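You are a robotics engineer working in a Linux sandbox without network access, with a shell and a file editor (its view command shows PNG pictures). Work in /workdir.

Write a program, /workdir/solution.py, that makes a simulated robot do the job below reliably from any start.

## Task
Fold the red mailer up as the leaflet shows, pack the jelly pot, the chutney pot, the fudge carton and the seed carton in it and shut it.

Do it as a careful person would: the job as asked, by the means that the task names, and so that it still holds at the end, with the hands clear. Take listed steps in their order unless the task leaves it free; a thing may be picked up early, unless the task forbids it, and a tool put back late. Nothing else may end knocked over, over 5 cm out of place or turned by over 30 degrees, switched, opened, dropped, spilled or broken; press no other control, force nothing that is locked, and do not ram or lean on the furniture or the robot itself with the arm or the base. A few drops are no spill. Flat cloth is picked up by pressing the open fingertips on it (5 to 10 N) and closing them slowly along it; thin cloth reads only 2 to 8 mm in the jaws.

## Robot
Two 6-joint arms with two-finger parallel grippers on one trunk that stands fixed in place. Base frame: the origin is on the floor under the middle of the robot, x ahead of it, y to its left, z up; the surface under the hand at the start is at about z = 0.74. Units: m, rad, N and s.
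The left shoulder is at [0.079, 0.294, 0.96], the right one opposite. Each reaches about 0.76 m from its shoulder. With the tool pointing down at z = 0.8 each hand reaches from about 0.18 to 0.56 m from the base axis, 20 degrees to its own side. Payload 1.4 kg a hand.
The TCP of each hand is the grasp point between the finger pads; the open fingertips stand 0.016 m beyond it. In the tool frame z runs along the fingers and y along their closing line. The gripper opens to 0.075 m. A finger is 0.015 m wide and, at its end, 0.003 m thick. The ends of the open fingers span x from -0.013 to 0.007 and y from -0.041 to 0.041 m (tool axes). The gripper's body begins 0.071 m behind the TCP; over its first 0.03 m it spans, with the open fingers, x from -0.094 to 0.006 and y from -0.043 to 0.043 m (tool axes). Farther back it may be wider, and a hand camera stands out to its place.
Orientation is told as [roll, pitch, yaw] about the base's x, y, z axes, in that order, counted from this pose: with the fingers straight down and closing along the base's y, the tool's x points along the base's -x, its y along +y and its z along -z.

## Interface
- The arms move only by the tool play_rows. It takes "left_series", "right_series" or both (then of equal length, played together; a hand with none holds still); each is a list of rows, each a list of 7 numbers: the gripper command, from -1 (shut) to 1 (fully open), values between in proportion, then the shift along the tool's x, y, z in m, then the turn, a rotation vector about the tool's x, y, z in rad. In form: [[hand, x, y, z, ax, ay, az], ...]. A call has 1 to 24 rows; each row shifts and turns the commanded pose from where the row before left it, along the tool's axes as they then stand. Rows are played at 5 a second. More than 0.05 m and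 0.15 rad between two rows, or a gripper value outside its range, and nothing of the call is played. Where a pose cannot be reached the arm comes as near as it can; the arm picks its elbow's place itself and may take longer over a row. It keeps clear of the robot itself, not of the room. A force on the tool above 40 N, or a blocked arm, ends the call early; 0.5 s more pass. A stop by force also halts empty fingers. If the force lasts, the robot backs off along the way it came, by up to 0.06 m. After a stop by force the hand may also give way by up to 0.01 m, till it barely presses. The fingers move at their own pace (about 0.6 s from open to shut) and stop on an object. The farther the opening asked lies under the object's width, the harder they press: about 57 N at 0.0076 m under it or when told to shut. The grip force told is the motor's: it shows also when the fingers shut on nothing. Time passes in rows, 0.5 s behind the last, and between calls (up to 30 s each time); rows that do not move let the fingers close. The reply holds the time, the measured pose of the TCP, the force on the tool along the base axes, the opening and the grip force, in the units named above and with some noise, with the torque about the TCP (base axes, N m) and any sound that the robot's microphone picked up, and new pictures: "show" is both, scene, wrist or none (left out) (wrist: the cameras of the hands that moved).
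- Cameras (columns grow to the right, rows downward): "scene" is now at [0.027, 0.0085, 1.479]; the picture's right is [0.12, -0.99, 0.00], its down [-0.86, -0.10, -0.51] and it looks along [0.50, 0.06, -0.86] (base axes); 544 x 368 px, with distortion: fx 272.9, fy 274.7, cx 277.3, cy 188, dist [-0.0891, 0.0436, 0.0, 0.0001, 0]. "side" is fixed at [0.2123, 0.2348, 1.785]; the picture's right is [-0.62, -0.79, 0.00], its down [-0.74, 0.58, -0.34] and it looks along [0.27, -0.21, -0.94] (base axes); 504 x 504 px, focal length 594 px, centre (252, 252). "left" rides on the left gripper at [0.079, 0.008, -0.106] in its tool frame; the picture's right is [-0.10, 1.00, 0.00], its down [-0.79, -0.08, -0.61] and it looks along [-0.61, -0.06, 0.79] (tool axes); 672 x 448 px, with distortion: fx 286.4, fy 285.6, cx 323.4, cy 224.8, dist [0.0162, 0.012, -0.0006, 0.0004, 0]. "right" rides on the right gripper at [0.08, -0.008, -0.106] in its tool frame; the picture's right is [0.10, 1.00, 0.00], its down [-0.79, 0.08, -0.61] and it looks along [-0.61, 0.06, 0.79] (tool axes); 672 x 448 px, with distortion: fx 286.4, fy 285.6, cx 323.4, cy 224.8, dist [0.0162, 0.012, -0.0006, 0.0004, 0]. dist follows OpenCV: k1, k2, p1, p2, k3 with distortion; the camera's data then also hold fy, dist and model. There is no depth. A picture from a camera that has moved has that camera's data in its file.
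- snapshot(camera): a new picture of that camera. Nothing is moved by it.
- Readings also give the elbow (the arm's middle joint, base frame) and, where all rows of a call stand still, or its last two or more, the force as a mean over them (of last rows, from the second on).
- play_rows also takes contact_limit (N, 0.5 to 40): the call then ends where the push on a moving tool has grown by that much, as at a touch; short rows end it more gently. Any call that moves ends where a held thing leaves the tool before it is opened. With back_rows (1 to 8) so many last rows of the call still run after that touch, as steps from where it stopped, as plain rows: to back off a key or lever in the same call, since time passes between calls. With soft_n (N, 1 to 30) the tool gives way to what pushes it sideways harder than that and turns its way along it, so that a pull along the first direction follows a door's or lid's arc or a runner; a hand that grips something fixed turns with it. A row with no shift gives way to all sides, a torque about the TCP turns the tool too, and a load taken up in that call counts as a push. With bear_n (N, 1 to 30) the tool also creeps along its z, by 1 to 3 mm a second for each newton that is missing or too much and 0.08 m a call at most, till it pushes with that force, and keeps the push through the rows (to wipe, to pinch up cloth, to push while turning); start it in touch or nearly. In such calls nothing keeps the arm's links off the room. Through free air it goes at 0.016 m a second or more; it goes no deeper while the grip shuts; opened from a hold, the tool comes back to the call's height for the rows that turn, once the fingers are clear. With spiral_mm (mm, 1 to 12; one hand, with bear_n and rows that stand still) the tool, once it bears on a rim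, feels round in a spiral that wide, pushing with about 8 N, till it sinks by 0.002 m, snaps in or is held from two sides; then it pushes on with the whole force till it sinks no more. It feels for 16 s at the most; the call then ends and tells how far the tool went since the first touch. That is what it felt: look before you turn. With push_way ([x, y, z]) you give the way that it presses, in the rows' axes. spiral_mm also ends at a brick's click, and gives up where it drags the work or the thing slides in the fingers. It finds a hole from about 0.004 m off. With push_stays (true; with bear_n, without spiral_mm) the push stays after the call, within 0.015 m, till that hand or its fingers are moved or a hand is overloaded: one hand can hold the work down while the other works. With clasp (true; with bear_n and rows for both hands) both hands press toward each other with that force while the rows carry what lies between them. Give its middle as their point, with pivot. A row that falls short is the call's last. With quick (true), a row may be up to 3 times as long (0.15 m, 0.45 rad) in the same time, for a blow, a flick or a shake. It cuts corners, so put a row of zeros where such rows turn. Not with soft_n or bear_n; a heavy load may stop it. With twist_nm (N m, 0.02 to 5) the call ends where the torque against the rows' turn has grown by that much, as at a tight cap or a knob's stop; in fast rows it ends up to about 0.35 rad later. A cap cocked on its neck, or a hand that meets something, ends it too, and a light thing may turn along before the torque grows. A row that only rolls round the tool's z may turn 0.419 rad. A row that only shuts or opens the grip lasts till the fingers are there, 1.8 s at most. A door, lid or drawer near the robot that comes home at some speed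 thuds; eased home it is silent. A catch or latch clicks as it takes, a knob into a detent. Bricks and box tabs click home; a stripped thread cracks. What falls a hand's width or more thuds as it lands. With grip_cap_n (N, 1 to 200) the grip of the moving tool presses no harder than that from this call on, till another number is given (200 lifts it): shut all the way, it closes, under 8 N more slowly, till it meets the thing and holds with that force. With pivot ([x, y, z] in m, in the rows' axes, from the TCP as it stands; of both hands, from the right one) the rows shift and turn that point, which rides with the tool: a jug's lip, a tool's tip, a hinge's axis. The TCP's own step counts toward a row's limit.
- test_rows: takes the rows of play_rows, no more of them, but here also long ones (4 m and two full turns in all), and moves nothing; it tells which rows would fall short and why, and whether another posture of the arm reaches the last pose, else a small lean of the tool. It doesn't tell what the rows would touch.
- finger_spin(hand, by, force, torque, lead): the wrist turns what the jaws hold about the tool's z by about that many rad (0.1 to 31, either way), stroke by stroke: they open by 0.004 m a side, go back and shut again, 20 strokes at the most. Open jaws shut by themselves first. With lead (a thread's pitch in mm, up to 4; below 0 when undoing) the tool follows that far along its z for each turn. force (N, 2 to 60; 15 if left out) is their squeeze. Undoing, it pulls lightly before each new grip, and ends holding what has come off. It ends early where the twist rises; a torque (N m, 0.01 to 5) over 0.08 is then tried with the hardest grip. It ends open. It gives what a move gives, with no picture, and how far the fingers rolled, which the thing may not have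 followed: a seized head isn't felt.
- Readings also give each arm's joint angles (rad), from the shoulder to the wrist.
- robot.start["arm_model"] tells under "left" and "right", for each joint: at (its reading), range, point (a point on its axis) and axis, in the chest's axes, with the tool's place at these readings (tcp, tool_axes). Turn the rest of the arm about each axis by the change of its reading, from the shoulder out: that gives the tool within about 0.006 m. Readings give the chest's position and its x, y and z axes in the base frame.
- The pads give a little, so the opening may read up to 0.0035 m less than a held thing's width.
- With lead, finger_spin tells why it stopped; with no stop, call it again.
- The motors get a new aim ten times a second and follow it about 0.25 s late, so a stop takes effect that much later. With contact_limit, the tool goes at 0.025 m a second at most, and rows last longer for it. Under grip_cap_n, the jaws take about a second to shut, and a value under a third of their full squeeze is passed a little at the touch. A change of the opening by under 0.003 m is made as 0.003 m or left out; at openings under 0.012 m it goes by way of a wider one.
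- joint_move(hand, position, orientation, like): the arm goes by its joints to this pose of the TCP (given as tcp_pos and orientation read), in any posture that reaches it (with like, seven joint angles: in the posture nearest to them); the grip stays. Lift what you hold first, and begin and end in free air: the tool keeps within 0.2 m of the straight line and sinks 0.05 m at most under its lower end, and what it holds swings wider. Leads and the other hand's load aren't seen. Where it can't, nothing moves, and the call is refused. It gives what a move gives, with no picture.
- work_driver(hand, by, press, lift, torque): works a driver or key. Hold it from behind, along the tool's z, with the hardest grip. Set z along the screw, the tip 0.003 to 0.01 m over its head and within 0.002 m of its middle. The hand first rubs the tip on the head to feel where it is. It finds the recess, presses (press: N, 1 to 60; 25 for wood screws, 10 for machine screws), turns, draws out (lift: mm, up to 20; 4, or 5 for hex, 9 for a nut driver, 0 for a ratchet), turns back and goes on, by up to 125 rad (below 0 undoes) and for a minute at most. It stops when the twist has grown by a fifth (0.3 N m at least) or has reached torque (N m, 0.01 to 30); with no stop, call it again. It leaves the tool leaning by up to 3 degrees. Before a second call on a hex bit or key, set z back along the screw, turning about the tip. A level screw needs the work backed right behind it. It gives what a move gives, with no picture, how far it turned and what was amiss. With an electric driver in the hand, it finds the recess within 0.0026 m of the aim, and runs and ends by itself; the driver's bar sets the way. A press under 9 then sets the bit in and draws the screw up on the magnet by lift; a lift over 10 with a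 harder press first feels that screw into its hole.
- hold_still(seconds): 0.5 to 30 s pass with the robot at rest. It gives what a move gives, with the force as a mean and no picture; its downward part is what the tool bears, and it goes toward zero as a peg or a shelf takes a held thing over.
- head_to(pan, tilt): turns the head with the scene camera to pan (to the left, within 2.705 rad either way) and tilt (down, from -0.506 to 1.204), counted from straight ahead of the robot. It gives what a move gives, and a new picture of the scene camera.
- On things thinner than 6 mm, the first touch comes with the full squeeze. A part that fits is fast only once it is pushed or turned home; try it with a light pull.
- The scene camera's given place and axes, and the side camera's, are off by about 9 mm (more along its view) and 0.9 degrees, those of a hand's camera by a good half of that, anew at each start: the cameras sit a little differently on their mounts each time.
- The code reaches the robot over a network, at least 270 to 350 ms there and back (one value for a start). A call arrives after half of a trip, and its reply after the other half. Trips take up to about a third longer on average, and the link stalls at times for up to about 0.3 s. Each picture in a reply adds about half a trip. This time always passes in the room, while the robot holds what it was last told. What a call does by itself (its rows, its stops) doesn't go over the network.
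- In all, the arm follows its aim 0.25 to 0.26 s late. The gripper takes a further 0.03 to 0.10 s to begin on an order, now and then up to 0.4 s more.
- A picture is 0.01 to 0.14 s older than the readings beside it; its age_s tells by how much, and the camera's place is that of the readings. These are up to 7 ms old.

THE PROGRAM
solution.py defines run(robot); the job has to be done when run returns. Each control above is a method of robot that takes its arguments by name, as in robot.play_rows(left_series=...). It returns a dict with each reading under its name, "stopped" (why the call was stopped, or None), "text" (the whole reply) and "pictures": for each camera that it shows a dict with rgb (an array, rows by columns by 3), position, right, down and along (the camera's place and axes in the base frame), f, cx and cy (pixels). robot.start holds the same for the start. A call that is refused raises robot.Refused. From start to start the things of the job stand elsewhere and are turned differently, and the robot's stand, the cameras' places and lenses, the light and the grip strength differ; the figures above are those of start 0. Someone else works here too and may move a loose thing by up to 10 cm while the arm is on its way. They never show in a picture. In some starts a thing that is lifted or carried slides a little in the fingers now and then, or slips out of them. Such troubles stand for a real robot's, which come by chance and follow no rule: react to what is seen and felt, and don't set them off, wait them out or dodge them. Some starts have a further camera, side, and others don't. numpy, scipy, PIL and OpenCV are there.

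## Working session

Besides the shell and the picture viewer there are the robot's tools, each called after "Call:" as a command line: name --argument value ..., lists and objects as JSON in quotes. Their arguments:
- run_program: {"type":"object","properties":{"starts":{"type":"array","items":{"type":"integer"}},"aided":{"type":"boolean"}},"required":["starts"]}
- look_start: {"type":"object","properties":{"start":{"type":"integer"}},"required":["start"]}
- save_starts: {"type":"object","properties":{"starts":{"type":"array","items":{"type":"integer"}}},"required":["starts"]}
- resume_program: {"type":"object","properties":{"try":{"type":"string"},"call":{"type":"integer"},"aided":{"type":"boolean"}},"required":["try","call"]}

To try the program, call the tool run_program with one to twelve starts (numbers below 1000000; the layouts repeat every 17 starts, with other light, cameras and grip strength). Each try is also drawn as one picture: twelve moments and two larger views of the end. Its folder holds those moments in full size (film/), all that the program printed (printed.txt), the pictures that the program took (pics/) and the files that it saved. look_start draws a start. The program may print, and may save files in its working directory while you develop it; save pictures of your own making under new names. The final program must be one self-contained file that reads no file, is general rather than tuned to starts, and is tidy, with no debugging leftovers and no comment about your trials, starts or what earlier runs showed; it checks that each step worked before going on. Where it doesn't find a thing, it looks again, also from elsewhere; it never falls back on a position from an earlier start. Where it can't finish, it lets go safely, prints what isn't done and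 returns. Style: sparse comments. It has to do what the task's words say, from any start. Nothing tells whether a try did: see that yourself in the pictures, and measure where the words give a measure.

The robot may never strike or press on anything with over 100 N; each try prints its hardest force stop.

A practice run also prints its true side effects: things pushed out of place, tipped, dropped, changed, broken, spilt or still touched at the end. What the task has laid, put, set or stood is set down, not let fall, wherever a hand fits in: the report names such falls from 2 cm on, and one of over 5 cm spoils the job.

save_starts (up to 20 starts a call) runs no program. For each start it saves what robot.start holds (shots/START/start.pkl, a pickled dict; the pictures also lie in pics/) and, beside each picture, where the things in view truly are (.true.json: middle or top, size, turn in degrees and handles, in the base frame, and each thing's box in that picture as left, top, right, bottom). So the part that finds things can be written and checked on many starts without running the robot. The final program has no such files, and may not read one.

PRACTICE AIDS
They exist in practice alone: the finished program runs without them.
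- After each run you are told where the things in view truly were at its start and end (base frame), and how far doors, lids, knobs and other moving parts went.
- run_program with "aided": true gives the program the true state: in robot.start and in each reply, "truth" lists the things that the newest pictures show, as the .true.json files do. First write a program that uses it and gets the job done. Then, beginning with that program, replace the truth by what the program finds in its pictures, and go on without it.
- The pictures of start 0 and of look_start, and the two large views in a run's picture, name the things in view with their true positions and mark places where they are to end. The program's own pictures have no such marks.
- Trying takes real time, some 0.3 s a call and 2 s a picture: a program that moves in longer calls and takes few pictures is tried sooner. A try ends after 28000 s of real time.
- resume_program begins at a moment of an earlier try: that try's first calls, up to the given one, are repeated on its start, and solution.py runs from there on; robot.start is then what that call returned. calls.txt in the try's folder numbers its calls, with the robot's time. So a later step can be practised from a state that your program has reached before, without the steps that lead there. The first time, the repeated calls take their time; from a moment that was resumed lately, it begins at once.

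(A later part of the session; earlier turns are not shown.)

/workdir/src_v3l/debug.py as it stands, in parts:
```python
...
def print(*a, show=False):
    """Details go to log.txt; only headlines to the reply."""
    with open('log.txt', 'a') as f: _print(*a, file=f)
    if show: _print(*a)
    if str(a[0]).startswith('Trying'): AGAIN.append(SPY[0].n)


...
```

Call:
run_program --starts '[340,341,342,343,344,345,346,347,348,349,350,351]'

```text
start 340: the program ran to its end; ended at 1457 s after 788 calls; force stops 0; side effects: none; picture: runs/098_start340/film.png
truly, at the start (base frame, m): red mailer middle [0.458, 0.014, 0.741], turned 86.0 degrees; jelly pot middle [0.567, 0.356, 0.756], turned -75.0 degrees; red mailer inside top [0.454, 0.014, 0.743], turned 86.0 degrees; chutney pot middle [0.376, 0.307, 0.756], turned 141.0 degrees; fudge carton middle [0.553, -0.221, 0.75], turned -166.0 degrees; seed carton middle [0.343, -0.291, 0.749], turned -130.0 degrees; red mailer left lid wing middle [0.274, -0.086, 0.741], turned to 0.0 degrees (shut 90.0, open 0.0); red mailer left back ear middle [0.361, -0.105, 0.741], turned to 0.0 degrees (shut 90.0, open 0.0); red mailer left outer wall middle [0.447, -0.118, 0.741], turned to -0.0 degrees (shut 90.0, open 0.0); red mailer left wall top middle [0.445, -0.151, 0.741], turned to 0.0 degrees (shut 90.0, open 0.0); red mailer lid middle [0.284, 0.027, 0.741], turned to -0.0 degrees (shut 90.0, open 0.0); red mailer back wall middle [0.37, 0.02, 0.741], turned to -0.0 degrees (shut 90.0, open 0.0); red mailer left inner wall middle [0.442, -0.182, 0.741], turned to 0.0 degrees (shut 90.0, open 0.0); red mailer tuck flap middle [0.201, 0.033, 0.741], turned to -0.0 degrees (shut 90.0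, open 0.0); red mailer left front ear middle [0.534, -0.119, 0.741], turned to -0.0 degrees (shut 90.0, open 0.0); red mailer right lid wing middle [0.291, 0.14, 0.741], turned to 0.0 degrees (shut 90.0, open 0.0)
truly, at the end (base frame, m): red mailer middle [0.404, 0.002, 0.741], turned -88.0 degrees; jelly pot middle [0.434, 0.05, 0.759], turned -78.0 degrees; red mailer inside top [0.408, 0.003, 0.743], turned -88.0 degrees; chutney pot middle [0.385, 0.051, 0.759], turned 148.0 degrees; fudge carton middle [0.402, 0.001, 0.753], turned -179.0 degrees; seed carton middle [0.401, -0.049, 0.752], turned -177.0 degrees
truly, parts that move: red mailer left lid wing turns from 90 (shut) to 0 (open) degrees: 0 at the start, 0 to 160.5 on the way, 94.7 at the end; red mailer left back ear turns from 90 (shut) to 0 (open) degrees: 0 at the start, -6.7 to 149.9 on the way, 89.5 at the end; red mailer left outer wall turns from 90 (shut) to 0 (open) degrees: -0 at the start, -0 to 90.3 on the way, 89.5 at the end; red mailer left wall top turns from 90 (shut) to 0 (open) degrees: 0 at the start, 0 to 98.9 on the way, 92.1 at the end; red mailer lid turns from 90 (shut) to 0 (open) degrees: -0 at the start, -32.9 to 91.5 on the way, 91.5 at the end; red mailer back wall turns from 90 (shut) to 0 (open) degrees: -0 at the start, -0 to 138.9 on the way, 90.8 at the end; red mailer left inner wall turns from 90 (shut) to 0 (open) degrees: 0 at the start, 0 to 108.2 on the way, 87.2 at the end; red mailer tuck flap turns from 90 (shut) to 0 (open) degrees: -0 at the start, -2.6 to 116.6 on the way, 88 at the end
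Trying again: stopped in row 7 (right hand): the held thing left the tool
The mailer is folded, packed and shut.

start 341: the program ran to its end; ended at 1514 s after 795 calls; force stops 0; side effects: none; picture: runs/098_start341/film.png
truly, at the start (base frame, m): red mailer middle [0.372, 0.095, 0.741], turned -82.0 degrees; jelly pot middle [0.335, 0.402, 0.756], turned 21.0 degrees; red mailer inside top [0.375, 0.096, 0.743], turned -82.0 degrees; chutney pot middle [0.583, 0.347, 0.756], turned 109.0 degrees; fudge carton middle [0.352, -0.206, 0.75], turned -67.0 degrees; seed carton middle [0.467, -0.273, 0.749], turned -97.0 degrees; red mailer left outer wall middle [0.352, 0.226, 0.741], turned to -0.0 degrees (shut 90.0, open 0.0); red mailer left wall top middle [0.348, 0.258, 0.741], turned to 0.0 degrees (shut 90.0, open 0.0); red mailer left front ear middle [0.267, 0.207, 0.741], turned to -0.0 degrees (shut 90.0, open 0.0); red mailer left inner wall middle [0.343, 0.29, 0.741], turned to 0.0 degrees (shut 90.0, open 0.0); red mailer right front ear middle [0.304, -0.042, 0.741], turned to -0.0 degrees (shut 90.0, open 0.0); red mailer left back ear middle [0.439, 0.232, 0.741], turned to 0.0 degrees (shut 90.0, open 0.0); red mailer right outer wall middle [0.391, -0.036, 0.741], turned to -0.0 degrees (shut 90.0, open 0.0); red mailer right wall top middle [0.395, -0.068, 0.741], turned to 0.0 degrees (shut 90.0, open 0.0); red mailer front wall middle [0.285, 0.082, 0.741], turned to 0.0 degrees (shut 90.0, open 0.0); red mailer right inner wall middle [0.4, -0.099, 0.741], turned to 0.0 degrees (shut 90.0, open 0.0)
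truly, at the end (base frame, m): red mailer middle [0.419, 0.007, 0.741], turned -87.0 degrees; jelly pot middle [0.444, 0.055, 0.759], turned 6.0 degrees; chutney pot middle [0.398, 0.059, 0.759], turned 105.0 degrees; fudge carton middle [0.418, 0.006, 0.753], turned 3.0 degrees; seed carton middle [0.423, -0.045, 0.752], turned -178.0 degrees
truly, parts that move: red mailer left outer wall turns from 90 (shut) to 0 (open) degrees: -0 at the start, -0 to 90.4 on the way, 89.5 at the end; red mailer left wall top turns from 90 (shut) to 0 (open) degrees: 0 at the start, 0 to 99.1 on the way, 91.4 at the end; red mailer left front ear turns from 90 (shut) to 0 (open) degrees: -0 at the start, -27.9 to 167.5 on the way, 89.5 at the end; red mailer left inner wall turns from 90 (shut) to 0 (open) degrees: 0 at the start, 0 to 109.1 on the way, 87.9 at the end; red mailer right front ear turns from 90 (shut) to 0 (open) degrees: -0 at the start, -27.9 to 166.7 on the way, 89.5 at the end; red mailer left back ear turns from 90 (shut) to 0 (open) degrees: 0 at the start, -6.4 to 150.6 on the way, 89.5 at the end; red mailer right outer wall turns from 90 (shut) to 0 (open) degrees: -0 at the start, -0 to 90.4 on the way, 89.5 at the end; red mailer right wall top turns from 90 (shut) to 0 (open) degrees: 0 at the start, 0 to 99.1 on the way, 92.5 at the end
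Trying again: the seed carton is no longer where it was
The mailer is folded, packed and shut.

start 342: the program ran to its end; ended at 1410 s after 735 calls; force stops 0; side effects: none; picture: runs/098_start342/film.png
truly, at the start (base frame, m): red mailer middle [0.421, 0.091, 0.741], turned -121.0 degrees; jelly pot middle [0.417, 0.463, 0.756], turned -19.0 degrees; red mailer inside top [0.424, 0.089, 0.743], turned -121.0 degrees; chutney pot middle [0.453, 0.342, 0.756], turned 159.0 degrees; fudge carton middle [0.355, -0.297, 0.75], turned 103.0 degrees; seed carton middle [0.461, -0.35, 0.749], turned 33.0 degrees; red mailer right inner wall middle [0.319, -0.077, 0.741], turned to 0.0 degrees (shut 90.0, open 0.0); red mailer right wall top middle [0.335, -0.05, 0.741], turned to 0.0 degrees (shut 90.0, open 0.0); red mailer front wall middle [0.345, 0.136, 0.741], turned to 0.0 degrees (shut 90.0, open 0.0); red mailer right outer wall middle [0.352, -0.023, 0.741], turned to -0.0 degrees (shut 90.0, open 0.0); red mailer left front ear middle [0.411, 0.244, 0.741], turned to -0.0 degrees (shut 90.0, open 0.0); red mailer right back ear middle [0.43, -0.062, 0.741], turned to 0.0 degrees (shut 90.0, open 0.0); red mailer right front ear middle [0.281, 0.028, 0.741], turned to -0.0 degrees (shut 90.0, open 0.0); red mailer left outer wall middle [0.489, 0.204, 0.741], turned to -0.0 degrees (shut 90.0, open 0.0); red mailer left wall top middle [0.506, 0.232, 0.741], turned to 0.0 degrees (shut 90.0, open 0.0); red mailer right lid wing middle [0.512, -0.097, 0.741], turned to 0.0 degrees (shut 90.0, open 0.0)
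truly, at the end (base frame, m): red mailer middle [0.394, -0.013, 0.741], turned -84.0 degrees; jelly pot middle [0.422, 0.035, 0.759], turned -41.0 degrees; fudge carton middle [0.396, -0.013, 0.753], turned -175.0 degrees; seed carton middle [0.398, -0.066, 0.752], turned 5.0 degrees
truly, parts that move: red mailer right inner wall turns from 90 (shut) to 0 (open) degrees: 0 at the start, 0 to 107.1 on the way, 86.1 at the end; red mailer right wall top turns from 90 (shut) to 0 (open) degrees: 0 at the start, 0 to 99.2 on the way, 93.2 at the end; red mailer front wall turns from 90 (shut) to 0 (open) degrees: 0 at the start, 0 to 146.1 on the way, 89.1 at the end; red mailer right outer wall turns from 90 (shut) to 0 (open) degrees: -0 at the start, -0 to 90.4 on the way, 89.5 at the end; red mailer left front ear turns from 90 (shut) to 0 (open) degrees: -0 at the start, -27.4 to 167.2 on the way, 89.5 at the end; red mailer right back ear turns from 90 (shut) to 0 (open) degrees: 0 at the start, -7.6 to 152.5 on the way, 89.5 at the end; red mailer right front ear turns from 90 (shut) to 0 (open) degrees: -0 at the start, -27.4 to 168.3 on the way, 89.5 at the end; red mailer left outer wall turns from 90 (shut) to 0 (open) degrees: -0 at the start, -0 to 90.4 on the way, 89.5 at the end
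The mailer is folded, packed and shut.

start 343: the program ran to its end; ended at 1509 s after 790 calls; force stops 0; side effects: none; picture: runs/098_start343/film.png
truly, at the start (base frame, m): red mailer middle [0.35, -0.067, 0.741], turned 8.0 degrees; jelly pot middle [0.228, 0.238, 0.756], turned -139.0 degrees; red mailer inside top [0.35, -0.063, 0.743], turned 8.0 degrees; chutney pot middle [0.332, 0.264, 0.756], turned 80.0 degrees; fudge carton middle [0.351, -0.333, 0.75], turned -131.0 degrees; seed carton middle [0.438, -0.341, 0.749], turned -140.0 degrees; red mailer left lid wing middle [0.213, 0.091, 0.741], turned to 0.0 degrees (shut 90.0, open 0.0); red mailer lid middle [0.325, 0.106, 0.741], turned to -0.0 degrees (shut 90.0, open 0.0); red mailer left back ear middle [0.213, 0.001, 0.741], turned to 0.0 degrees (shut 90.0, open 0.0); red mailer back wall middle [0.338, 0.02, 0.741], turned to -0.0 degrees (shut 90.0, open 0.0); red mailer front wall middle [0.363, -0.154, 0.741], turned to 0.0 degrees (shut 90.0, open 0.0); red mailer left front ear middle [0.238, -0.17, 0.741], turned to -0.0 degrees (shut 90.0, open 0.0); red mailer tuck flap middle [0.314, 0.188, 0.741], turned to -0.0 degrees (shut 90.0, open 0.0); red mailer left outer wall middle [0.219, -0.086, 0.741], turned to -0.0 degrees (shut 90.0, open 0.0); red mailer left wall top middle [0.187, -0.09, 0.741], turned to -0.0 degrees (shut 90.0, open 0.0); red mailer right lid wing middle [0.438, 0.123, 0.741], turned to 0.0 degrees (shut 90.0, open 0.0)
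truly, at the end (base frame, m): red mailer middle [0.424, 0.015, 0.741], turned -87.0 degrees; jelly pot middle [0.452, 0.06, 0.759], turned -168.0 degrees; chutney pot middle [0.407, 0.066, 0.759], turned 81.0 degrees; fudge carton middle [0.428, 0.014, 0.753], turned -179.0 degrees
truly, parts that move: red mailer left lid wing turns from 90 (shut) to 0 (open) degrees: 0 at the start, 0 to 163.8 on the way, 96.4 at the end; red mailer lid turns from 90 (shut) to 0 (open) degrees: -0 at the start, -32.6 to 91.2 on the way, 91.1 at the end; red mailer left back ear turns from 90 (shut) to 0 (open) degrees: 0 at the start, -6.9 to 150.2 on the way, 89.5 at the end; red mailer back wall turns from 90 (shut) to 0 (open) degrees: -0 at the start, -0 to 139.3 on the way, 91.2 at the end; red mailer front wall turns from 90 (shut) to 0 (open) degrees: 0 at the start, 0 to 144.8 on the way, 89.3 at the end; red mailer left front ear turns from 90 (shut) to 0 (open) degrees: -0 at the start, -23.6 to 167.5 on the way, 89.5 at the end; red mailer tuck flap turns from 90 (shut) to 0 (open) degrees: -0 at the start, -2.4 to 116.4 on the way, 88.4 at the end; red mailer left outer wall turns from 90 (shut) to 0 (open) degrees: -0 at the start, -0 to 90.4 on the way, 89.5 at the end
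Trying again: the chutney pot is no longer where it was
The mailer is folded, packed and shut.

start 344: the program ran to its end; ended at 1425 s after 747 calls; force stops 0; side effects: none; picture: runs/098_start344/film.png
truly, at the start (base frame, m): red mailer middle [0.489, 0.062, 0.741], turned -40.0 degrees; jelly pot middle [0.388, 0.514, 0.756], turned -126.0 degrees; red mailer inside top [0.492, 0.065, 0.743], turned -40.0 degrees; chutney pot middle [0.501, 0.368, 0.756], turned -58.0 degrees; fudge carton middle [0.686, -0.193, 0.75], turned 161.0 degrees; seed carton middle [0.458, -0.266, 0.749], turned 65.0 degrees; red mailer left wall top middle [0.363, 0.168, 0.741], turned to 0.0 degrees (shut 90.0, open 0.0); red mailer left inner wall middle [0.338, 0.188, 0.741], turned to 0.0 degrees (shut 90.0, open 0.0); red mailer left outer wall middle [0.388, 0.147, 0.741], turned to -0.0 degrees (shut 90.0, open 0.0); red mailer left back ear middle [0.448, 0.209, 0.741], turned to 0.0 degrees (shut 90.0, open 0.0); red mailer front wall middle [0.432, -0.006, 0.741], turned to 0.0 degrees (shut 90.0, open 0.0); red mailer left front ear middle [0.337, 0.076, 0.741], turned to -0.0 degrees (shut 90.0, open 0.0); red mailer left lid wing middle [0.515, 0.269, 0.741], turned to 0.0 degrees (shut 90.0, open 0.0); red mailer back wall middle [0.546, 0.129, 0.741], turned to -0.0 degrees (shut 90.0, open 0.0); red mailer right front ear middle [0.53, -0.086, 0.741], turned to -0.0 degrees (shut 90.0, open 0.0); red mailer lid middle [0.601, 0.195, 0.741], turned to -0.0 degrees (shut 90.0, open 0.0)
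truly, at the end (base frame, m): red mailer middle [0.395, -0.002, 0.741], turned -87.0 degrees; jelly pot middle [0.425, 0.049, 0.759], turned -155.0 degrees; red mailer inside top [0.399, -0.001, 0.743], turned -87.0 degrees; fudge carton middle [0.406, 0.0, 0.753], turned -179.0 degrees; seed carton middle [0.403, -0.054, 0.752], turned 1.0 degrees
truly, parts that move: red mailer left wall top turns from 90 (shut) to 0 (open) degrees: 0 at the start, 0 to 98.1 on the way, 92.2 at the end; red mailer left inner wall turns from 90 (shut) to 0 (open) degrees: 0 at the start, 0 to 108.7 on the way, 87.1 at the end; red mailer left outer wall turns from 90 (shut) to 0 (open) degrees: -0 at the start, -0.3 to 90.4 on the way, 89.5 at the end; red mailer left back ear turns from 90 (shut) to 0 (open) degrees: 0 at the start, -6.8 to 150 on the way, 89.5 at the end; red mailer front wall turns from 90 (shut) to 0 (open) degrees: 0 at the start, 0 to 144.6 on the way, 89.1 at the end; red mailer left front ear turns from 90 (shut) to 0 (open) degrees: -0 at the start, -23.3 to 169.1 on the way, 89.5 at the end; red mailer left lid wing turns from 90 (shut) to 0 (open) degrees: 0 at the start, 0 to 159.9 on the way, 94.1 at the end; red mailer back wall turns from 90 (shut) to 0 (open) degrees: -0 at the start, -0.1 to 139.3 on the way, 91.3 at the end
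The mailer is folded, packed and shut.

start 345: the program ran to its end; ended at 1364 s after 729 calls; force stops 0; side effects: none; picture: runs/098_start345/film.png
truly, at the start (base frame, m): red mailer middle [0.462, -0.146, 0.741], turned -68.0 degrees; jelly pot middle [0.492, 0.144, 0.756], turned 25.0 degrees; red mailer inside top [0.466, -0.144, 0.743], turned -68.0 degrees; chutney pot middle [0.449, 0.257, 0.756], turned 133.0 degrees; fudge carton middle [0.631, -0.511, 0.75], turned 178.0 degrees; seed carton middle [0.49, -0.484, 0.749], turned 171.0 degrees; red mailer front wall middle [0.381, -0.179, 0.741], turned to 0.0 degrees (shut 90.0, open 0.0); red mailer right front ear middle [0.43, -0.295, 0.741], turned to -0.0 degrees (shut 90.0, open 0.0); red mailer right outer wall middle [0.512, -0.268, 0.741], turned to -0.0 degrees (shut 90.0, open 0.0); red mailer right wall top middle [0.525, -0.298, 0.741], turned to 0.0 degrees (shut 90.0, open 0.0); red mailer left front ear middle [0.335, -0.061, 0.741], turned to -0.0 degrees (shut 90.0, open 0.0); red mailer right inner wall middle [0.537, -0.328, 0.741], turned to 0.0 degrees (shut 90.0, open 0.0); red mailer back wall middle [0.544, -0.112, 0.741], turned to -0.0 degrees (shut 90.0, open 0.0); red mailer right back ear middle [0.59, -0.23, 0.741], turned to 0.0 degrees (shut 90.0, open 0.0); red mailer left outer wall middle [0.413, -0.023, 0.741], turned to -0.0 degrees (shut 90.0, open 0.0); red mailer left wall top middle [0.4, 0.007, 0.741], turned to 0.0 degrees (shut 90.0, open 0.0)
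truly, at the end (base frame, m): red mailer middle [0.399, -0.013, 0.741], turned -86.0 degrees; jelly pot middle [0.424, 0.041, 0.759], turned 50.0 degrees; red mailer inside top [0.402, -0.013, 0.743], turned -86.0 degrees; chutney pot middle [0.377, 0.036, 0.759], turned 143.0 degrees; fudge carton middle [0.411, -0.01, 0.753], turned -176.0 degrees; seed carton middle [0.404, -0.066, 0.752], turned -176.0 degrees
truly, parts that move: red mailer front wall turns from 90 (shut) to 0 (open) degrees: 0 at the start, 0 to 147.1 on the way, 89.1 at the end; red mailer right front ear turns from 90 (shut) to 0 (open) degrees: -0 at the start, -28.8 to 169.4 on the way, 89.5 at the end; red mailer right outer wall turns from 90 (shut) to 0 (open) degrees: -0 at the start, -0 to 90.2 on the way, 89.5 at the end; red mailer right wall top turns from 90 (shut) to 0 (open) degrees: 0 at the start, 0 to 98.9 on the way, 93 at the end; red mailer left front ear turns from 90 (shut) to 0 (open) degrees: -0 at the start, -28.8 to 169.1 on the way, 89.5 at the end; red mailer right inner wall turns from 90 (shut) to 0 (open) degrees: 0 at the start, 0 to 108.6 on the way, 86.3 at the end; red mailer back wall turns from 90 (shut) to 0 (open) degrees: -0 at the start, -0.1 to 139.9 on the way, 91.3 at the end; red mailer right back ear turns from 90 (shut) to 0 (open) degrees: 0 at the start, -8.2 to 151.8 on the way, 89.5 at the end
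The mailer is folded, packed and shut.

start 346: the program ran to its end; ended at 1373 s after 747 calls; force stops 0; side effects: none; picture: runs/098_start346/film.png
truly, at the start (base frame, m): red mailer middle [0.374, -0.029, 0.741], turned -16.0 degrees; jelly pot middle [0.271, 0.426, 0.756], turned 10.0 degrees; red mailer inside top [0.376, -0.025, 0.743], turned -16.0 degrees; chutney pot middle [0.572, 0.205, 0.756], turned -62.0 degrees; fudge carton middle [0.546, -0.358, 0.75], turned -146.0 degrees; seed carton middle [0.356, -0.229, 0.749], turned 65.0 degrees; red mailer tuck flap middle [0.446, 0.218, 0.741], turned to -0.0 degrees (shut 90.0, open 0.0); red mailer left lid wing middle [0.314, 0.171, 0.741], turned to 0.0 degrees (shut 90.0, open 0.0)
truly, at the end (base frame, m): red mailer middle [0.434, 0.004, 0.741], turned -86.0 degrees; jelly pot middle [0.457, 0.055, 0.759], turned -61.0 degrees; red mailer inside top [0.438, 0.004, 0.743], turned -86.0 degrees; chutney pot middle [0.407, 0.055, 0.759], turned -45.0 degrees; fudge carton middle [0.44, 0.007, 0.753], turned -177.0 degrees; seed carton middle [0.438, -0.05, 0.752], turned 4.0 degrees
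truly, parts that move: red mailer tuck flap turns from 90 (shut) to 0 (open) degrees: -0 at the start, -2.5 to 116.4 on the way, 88.2 at the end; red mailer left lid wing turns from 90 (shut) to 0 (open) degrees: 0 at the start, 0 to 162 on the way, 95.5 at the end; red mailer left back ear turns from 90 (shut) to 0 (open) degrees: 0 at the start, -6.9 to 151.1 on the way, 89.5 at the end; red mailer lid turns from 90 (shut) to 0 (open) degrees: -0 at the start, -33.5 to 91.4 on the way, 91.4 at the end; red mailer back wall turns from 90 (shut) to 0 (open) degrees: -0 at the start, -0 to 139.3 on the way, 90.9 at the end; red mailer left outer wall turns from 90 (shut) to 0 (open) degrees: -0 at the start, -0 to 90.4 on the way, 89.5 at the end; red mailer left wall top turns from 90 (shut) to 0 (open) degrees: -0 at the start, -0.1 to 98.8 on the way, 91.9 at the end; red mailer left inner wall turns from 90 (shut) to 0 (open) degrees: -0 at the start, -0 to 108.1 on the way, 87.4 at the end
The mailer is folded, packed and shut.

start 347: the program ran to its end; ended at 1447 s after 766 calls; force stops 0; side effects: none; picture: runs/098_start347/film.png
truly, at the start (base frame, m): red mailer middle [0.453, 0.082, 0.741], turned -34.0 degrees; jelly pot middle [0.418, 0.341, 0.756], turned 16.0 degrees; red mailer inside top [0.455, 0.086, 0.743], turned -34.0 degrees; chutney pot middle [0.311, 0.334, 0.756], turned 78.0 degrees; fudge carton middle [0.571, -0.339, 0.75], turned 98.0 degrees; seed carton middle [0.513, -0.135, 0.749], turned -3.0 degrees; red mailer left outer wall middle [0.344, 0.157, 0.741], turned to -0.0 degrees (shut 90.0, open 0.0); red mailer left wall top middle [0.317, 0.175, 0.741], turned to 0.0 degrees (shut 90.0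, open 0.0); red mailer left inner wall middle [0.291, 0.193, 0.741], turned to 0.0 degrees (shut 90.0, open 0.0); red mailer left back ear middle [0.398, 0.225, 0.741], turned to 0.0 degrees (shut 90.0, open 0.0); red mailer left front ear middle [0.3, 0.082, 0.741], turned to -0.0 degrees (shut 90.0, open 0.0); red mailer back wall middle [0.503, 0.155, 0.741], turned to -0.0 degrees (shut 90.0, open 0.0); red mailer left lid wing middle [0.458, 0.291, 0.741], turned to 0.0 degrees (shut 90.0, open 0.0); red mailer front wall middle [0.404, 0.01, 0.741], turned to 0.0 degrees (shut 90.0, open 0.0); red mailer lid middle [0.551, 0.226, 0.741], turned to -0.0 degrees (shut 90.0, open 0.0); red mailer right outer wall middle [0.563, 0.008, 0.741], turned to -0.0 degrees (shut 90.0, open 0.0)
truly, at the end (base frame, m): red mailer middle [0.395, -0.019, 0.741], turned -81.0 degrees; jelly pot middle [0.419, 0.03, 0.759], turned 18.0 degrees; red mailer inside top [0.398, -0.019, 0.743], turned -81.0 degrees; chutney pot middle [0.368, 0.028, 0.759], turned 65.0 degrees; fudge carton middle [0.397, -0.017, 0.753], turned -171.0 degrees; seed carton middle [0.401, -0.073, 0.752], turned 9.0 degrees
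truly, parts that move: red mailer left outer wall turns from 90 (shut) to 0 (open) degrees: -0 at the start, -0 to 90.3 on the way, 89.5 at the end; red mailer left wall top turns from 90 (shut) to 0 (open) degrees: 0 at the start, 0 to 98.7 on the way, 92.4 at the end; red mailer left inner wall turns from 90 (shut) to 0 (open) degrees: 0 at the start, 0 to 106.7 on the way, 86.9 at the end; red mailer left back ear turns from 90 (shut) to 0 (open) degrees: 0 at the start, -7.5 to 150.7 on the way, 89.5 at the end; red mailer left front ear turns from 90 (shut) to 0 (open) degrees: -0 at the start, -24.6 to 168.9 on the way, 89.5 at the end; red mailer back wall turns from 90 (shut) to 0 (open) degrees: -0 at the start, -0 to 139.6 on the way, 91.3 at the end; red mailer left lid wing turns from 90 (shut) to 0 (open) degrees: 0 at the start, 0 to 167.3 on the way, 96.5 at the end; red mailer front wall turns from 90 (shut) to 0 (open) degrees: 0 at the start, 0 to 145.1 on the way, 89.1 at the end
The mailer is folded, packed and shut.

start 348: the program ran to its end; ended at 1381 s after 738 calls; force stops 0; side effects: none; picture: runs/098_start348/film.png
truly, at the start (base frame, m): red mailer middle [0.421, 0.074, 0.741], turned -48.0 degrees; jelly pot middle [0.365, 0.292, 0.756], turned -144.0 degrees; red mailer inside top [0.424, 0.077, 0.743], turned -48.0 degrees; chutney pot middle [0.322, 0.499, 0.756], turned 95.0 degrees; fudge carton middle [0.319, -0.263, 0.75], turned -34.0 degrees; seed carton middle [0.497, -0.318, 0.749], turned -112.0 degrees; red mailer left wall top middle [0.312, 0.197, 0.741], turned to 0.0 degrees (shut 90.0, open 0.0); red mailer left inner wall middle [0.29, 0.221, 0.741], turned to 0.0 degrees (shut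 90.0, open 0.0); red mailer left outer wall middle [0.333, 0.173, 0.741], turned to -0.0 degrees (shut 90.0, open 0.0); red mailer left back ear middle [0.402, 0.226, 0.741], turned to 0.0 degrees (shut 90.0, open 0.0); red mailer left front ear middle [0.273, 0.111, 0.741], turned to -0.0 degrees (shut 90.0, open 0.0); red mailer left lid wing middle [0.477, 0.276, 0.741], turned to 0.0 degrees (shut 90.0, open 0.0); red mailer back wall middle [0.487, 0.133, 0.741], turned to -0.0 degrees (shut 90.0, open 0.0); red mailer front wall middle [0.356, 0.016, 0.741], turned to 0.0 degrees (shut 90.0, open 0.0); red mailer lid middle [0.552, 0.19, 0.741], turned to -0.0 degrees (shut 90.0, open 0.0); red mailer right front ear middle [0.44, -0.078, 0.741], turned to -0.0 degrees (shut 90.0, open 0.0)
truly, at the end (base frame, m): red mailer middle [0.428, -0.004, 0.741], turned -89.0 degrees; jelly pot middle [0.457, 0.042, 0.759], turned -142.0 degrees; red mailer inside top [0.432, -0.004, 0.743], turned -89.0 degrees; chutney pot middle [0.409, 0.047, 0.759], turned 57.0 degrees; fudge carton middle [0.433, -0.004, 0.753], turned 2.0 degrees; seed carton middle [0.438, -0.054, 0.752], turned -178.0 degrees
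truly, parts that move: red mailer left wall top turns from 90 (shut) to 0 (open) degrees: 0 at the start, 0 to 99.1 on the way, 92 at the end; red mailer left inner wall turns from 90 (shut) to 0 (open) degrees: 0 at the start, 0 to 108.6 on the way, 87.3 at the end; red mailer left outer wall turns from 90 (shut) to 0 (open) degrees: -0 at the start, -0 to 90.4 on the way, 89.5 at the end; red mailer left back ear turns from 90 (shut) to 0 (open) degrees: 0 at the start, -6.8 to 149.9 on the way, 89.5 at the end; red mailer left front ear turns from 90 (shut) to 0 (open) degrees: -0 at the start, -25.4 to 166.8 on the way, 89.5 at the end; red mailer left lid wing turns from 90 (shut) to 0 (open) degrees: 0 at the start, 0 to 167.6 on the way, 97.8 at the end; red mailer back wall turns from 90 (shut) to 0 (open) degrees: -0 at the start, -0 to 139 on the way, 90.8 at the end; red mailer front wall turns from 90 (shut) to 0 (open) degrees: 0 at the start, 0 to 145.4 on the way, 89.4 at the end
The mailer is folded, packed and shut.

start 349: the program ran to its end; ended at 1353 s after 723 calls; force stops 0; side effects: none; picture: runs/098_start349/film.png
truly, at the start (base frame, m): red mailer middle [0.377, -0.114, 0.741], turned -80.0 degrees; jelly pot middle [0.328, 0.328, 0.756], turned -15.0 degrees; red mailer inside top [0.381, -0.114, 0.743], turned -80.0 degrees; chutney pot middle [0.538, 0.393, 0.756], turned 62.0 degrees; fudge carton middle [0.326, -0.467, 0.75], turned 87.0 degrees; seed carton middle [0.398, -0.538, 0.749], turned -38.0 degrees; red mailer right front ear middle [0.314, -0.253, 0.741], turned to -0.0 degrees (shut 90.0, open 0.0); red mailer left front ear middle [0.27, -0.005, 0.741], turned to -0.0 degrees (shut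 90.0, open 0.0); red mailer left wall top middle [0.349, 0.048, 0.741], turned to 0.0 degrees (shut 90.0, open 0.0); red mailer left outer wall middle [0.354, 0.016, 0.741], turned to -0.0 degrees (shut 90.0, open 0.0); red mailer left inner wall middle [0.343, 0.079, 0.741], turned to 0.0 degrees (shut 90.0, open 0.0); red mailer right outer wall middle [0.4, -0.245, 0.741], turned to -0.0 degrees (shut 90.0, open 0.0); red mailer right wall top middle [0.406, -0.277, 0.741], turned to 0.0 degrees (shut 90.0, open 0.0); red mailer front wall middle [0.291, -0.13, 0.741], turned to 0.0 degrees (shut 90.0, open 0.0); red mailer right inner wall middle [0.412, -0.308, 0.741], turned to 0.0 degrees (shut 90.0, open 0.0); red mailer left back ear middle [0.441, 0.025, 0.741], turned to 0.0 degrees (shut 90.0, open 0.0)
truly, at the end (base frame, m): red mailer middle [0.389, -0.02, 0.741], turned -85.0 degrees; jelly pot middle [0.409, 0.03, 0.759], turned -14.0 degrees; chutney pot middle [0.366, 0.029, 0.759], turned 59.0 degrees; seed carton middle [0.394, -0.076, 0.752], turned 6.0 degrees
truly, parts that move: red mailer right front ear turns from 90 (shut) to 0 (open) degrees: -0 at the start, -28.1 to 167.7 on the way, 89.5 at the end; red mailer left front ear turns from 90 (shut) to 0 (open) degrees: -0 at the start, -28.1 to 167.4 on the way, 89.5 at the end; red mailer left wall top turns from 90 (shut) to 0 (open) degrees: 0 at the start, 0 to 98.5 on the way, 91.7 at the end; red mailer left outer wall turns from 90 (shut) to 0 (open) degrees: -0 at the start, -0 to 90.4 on the way, 89.5 at the end; red mailer left inner wall turns from 90 (shut) to 0 (open) degrees: 0 at the start, 0 to 107.8 on the way, 87.6 at the end; red mailer right outer wall turns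 from 90 (shut) to 0 (open) degrees: -0 at the start, -0 to 90.3 on the way, 89.5 at the end; red mailer right wall top turns from 90 (shut) to 0 (open) degrees: 0 at the start, 0 to 99.1 on the way, 93 at the end; red mailer front wall turns from 90 (shut) to 0 (open) degrees: 0 at the start, 0 to 147 on the way, 89.2 at the end
The mailer is folded, packed and shut.

start 350: the program ran to its end; ended at 1410 s after 767 calls; force stops 0; side effects: none; picture: runs/098_start350/film.png
truly, at the start (base frame, m): red mailer middle [0.437, -0.013, 0.741], turned 50.0 degrees; jelly pot middle [0.406, 0.418, 0.756], turned 8.0 degrees; red mailer inside top [0.434, -0.01, 0.743], turned 50.0 degrees; chutney pot middle [0.604, 0.245, 0.756], turned -125.0 degrees; fudge carton middle [0.552, -0.2, 0.75], turned -102.0 degrees; seed carton middle [0.404, -0.371, 0.749], turned 85.0 degrees; red mailer lid middle [0.303, 0.099, 0.741], turned to -0.0 degrees (shut 90.0, open 0.0); red mailer tuck flap middle [0.239, 0.152, 0.741], turned to -0.0 degrees (shut 90.0, open 0.0); red mailer right lid wing middle [0.375, 0.187, 0.741], turned to 0.0 degrees (shut 90.0, open 0.0); red mailer back wall middle [0.369, 0.044, 0.741], turned to -0.0 degrees (shut 90.0, open 0.0); red mailer left wall top middle [0.331, -0.14, 0.741], turned to 0.0 degrees (shut 90.0, open 0.0); red mailer left outer wall middle [0.352, -0.115, 0.741], turned to -0.0 degrees (shut 90.0, open 0.0); red mailer right back ear middle [0.451, 0.139, 0.741], turned to 0.0 degrees (shut 90.0, open 0.0); red mailer left lid wing middle [0.229, 0.013, 0.741], turned to 0.0 degrees (shut 90.0, open 0.0); red mailer left inner wall middle [0.311, -0.164, 0.741], turned to 0.0 degrees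 (shut 90.0, open 0.0); red mailer left back ear middle [0.289, -0.054, 0.741], turned to 0.0 degrees (shut 90.0, open 0.0)
truly, at the end (base frame, m): red mailer middle [0.411, 0.009, 0.741], turned -91.0 degrees; jelly pot middle [0.445, 0.058, 0.759], turned -10.0 degrees; red mailer inside top [0.415, 0.009, 0.743], turned -91.0 degrees; chutney pot middle [0.399, 0.064, 0.759], turned -119.0 degrees; fudge carton middle [0.425, 0.009, 0.753], turned 179.0 degrees; seed carton middle [0.414, -0.042, 0.752], turned 178.0 degrees
truly, parts that move: red mailer lid turns from 90 (shut) to 0 (open) degrees: -0 at the start, -33.8 to 91.2 on the way, 91.2 at the end; red mailer tuck flap turns from 90 (shut) to 0 (open) degrees: -0 at the start, -2.3 to 116.3 on the way, 88.3 at the end; red mailer right lid wing turns from 90 (shut) to 0 (open) degrees: 0 at the start, 0 to 166.5 on the way, 97.7 at the end; red mailer back wall turns from 90 (shut) to 0 (open) degrees: -0 at the start, -0 to 139.7 on the way, 91.1 at the end; red mailer left wall top turns from 90 (shut) to 0 (open) degrees: 0 at the start, 0 to 98.5 on the way, 92.1 at the end; red mailer left outer wall turns from 90 (shut) to 0 (open) degrees: -0 at the start, -0 to 90.4 on the way, 89.5 at the end; red mailer right back ear turns from 90 (shut) to 0 (open) degrees: 0 at the start, -7.7 to 148.1 on the way, 89.5 at the end; red mailer left lid wing turns from 90 (shut) to 0 (open) degrees: 0 at the start, 0 to 171.2 on the way, 99.7 at the end
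The mailer is folded, packed and shut.

start 351: the program ran to its end; ended at 1404 s after 778 calls; force stops 0; side effects: none; picture: runs/098_start351/film.png
truly, at the start (base frame, m): red mailer middle [0.336, 0.114, 0.741], turned -88.0 degrees; jelly pot middle [0.248, 0.305, 0.756], turned -34.0 degrees; red mailer inside top [0.34, 0.114, 0.743], turned -88.0 degrees; chutney pot middle [0.571, 0.255, 0.756], turned -123.0 degrees; fudge carton middle [0.343, -0.198, 0.75], turned 40.0 degrees; seed carton middle [0.302, -0.301, 0.749], turned -172.0 degrees; red mailer left outer wall middle [0.331, 0.247, 0.741], turned to -0.0 degrees (shut 90.0, open 0.0); red mailer right inner wall middle [0.344, -0.082, 0.741], turned to 0.0 degrees (shut 90.0, open 0.0); red mailer left wall top middle [0.33, 0.279, 0.741], turned to 0.0 degrees (shut 90.0, open 0.0); red mailer right wall top middle [0.342, -0.05, 0.741], turned to 0.0 degrees (shut 90.0, open 0.0); red mailer left back ear middle [0.418, 0.244, 0.741], turned to 0.0 degrees (shut 90.0, open 0.0); red mailer left inner wall middle [0.328, 0.311, 0.741], turned to 0.0 degrees (shut 90.0, open 0.0); red mailer right outer wall middle [0.341, -0.018, 0.741], turned to -0.0 degrees (shut 90.0, open 0.0); red mailer right front ear middle [0.254, -0.015, 0.741], turned to -0.0 degrees (shut 90.0, open 0.0); red mailer left front ear middle [0.244, 0.237, 0.741], turned to -0.0 degrees (shut 90.0, open 0.0); red mailer right back ear middle [0.428, -0.008, 0.741], turned to 0.0 degrees (shut 90.0, open 0.0)
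truly, at the end (base frame, m): red mailer middle [0.405, -0.013, 0.741], turned -85.0 degrees; jelly pot middle [0.431, 0.035, 0.759], turned -71.0 degrees; red mailer inside top [0.409, -0.013, 0.743], turned -85.0 degrees; chutney pot middle [0.382, 0.033, 0.759], turned -110.0 degrees; fudge carton middle [0.41, -0.014, 0.753], turned 5.0 degrees; seed carton middle [0.412, -0.066, 0.752], turned -175.0 degrees
truly, parts that move: red mailer left outer wall turns from 90 (shut) to 0 (open) degrees: -0 at the start, -0 to 90.4 on the way, 89.5 at the end; red mailer right inner wall turns from 90 (shut) to 0 (open) degrees: 0 at the start, 0 to 109.5 on the way, 86.1 at the end; red mailer left wall top turns from 90 (shut) to 0 (open) degrees: 0 at the start, 0 to 99.1 on the way, 92 at the end; red mailer right wall top turns from 90 (shut) to 0 (open) degrees: 0 at the start, 0 to 99.1 on the way, 93.2 at the end; red mailer left back ear turns from 90 (shut) to 0 (open) degrees: 0 at the start, -7.7 to 152.1 on the way, 89.5 at the end; red mailer left inner wall turns from 90 (shut) to 0 (open) degrees: 0 at the start, 0 to 108.2 on the way, 87.2 at the end; red mailer right outer wall turns from 90 (shut) to 0 (open) degrees: -0 at the start, -0 to 90.3 on the way, 89.5 at the end; red mailer right front ear turns from 90 (shut) to 0 (open) degrees: -0 at the start, -27.9 to 169.6 on the way, 89.5 at the end
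The mailer is folded, packed and shut.
```

```bash
cd /workdir; cat tmp/ends.py; python3 tmp/ends.py 098 9; python3 -c "
from PIL import Image; print(Image.open('/workdir/tmp/a.png').size)"; ls runs/098_start340 runs/098_start340/film
```

```text
import sys, glob, json, numpy as np
from PIL import Image, ImageDraw
run = sys.argv[1]
dirs = sorted(glob.glob(f'/workdir/runs/{run}_start*'))
W, H = 300, 220
cols = 4
rows = (len(dirs) + 1) // 2
M = Image.new('RGB', (W * cols, H * rows))
for k, d in enumerate(dirs):
    sc = sorted(glob.glob(d + '/pics/*_scene.png'), key=lambda f: int(f.split('/')[-1].split('_')[0]))
    for j, f in enumerate((sc[-int(sys.argv[2])], sc[-1])):
        im = Image.open(f).convert('RGB'); c = json.load(open(f[:-4] + '.json'))
        p = np.array([.41, 0, .78]) - np.array(c['position'])
        z = p @ np.array(c['along']); x = c['cx'] + c['f'] * (p @ np.array(c['right'])) / z; y = c['cy'] + c['f'] * (p @ np.array(c['down'])) / z
        t = im.crop((int(x - 60), int(y - 48), int(x + 60), int(y + 40))).resize((W, H), Image.LANCZOS)
        ImageDraw.Draw(t).text((3, 3), d.split('start')[1] + ' ' + f.split('/')[-1], fill='yellow')
        M.paste(t, (((k % 2) * 2 + j) * W, (k // 2) * H))
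M.save('/workdir/tmp/a.png')
(1200, 1320)
runs/098_start340:
calls.txt
film
film.png
pics
printed.txt
solution.py

runs/098_start340/film:
00_0s.png
01_169s.png
02_501s.png
03_727s.png
04_858s.png
05_955s.png
06_1072s.png
07_1165s.png
08_1212s.png
09_1297s.png
10_1378s.png
11_1457s.png
```

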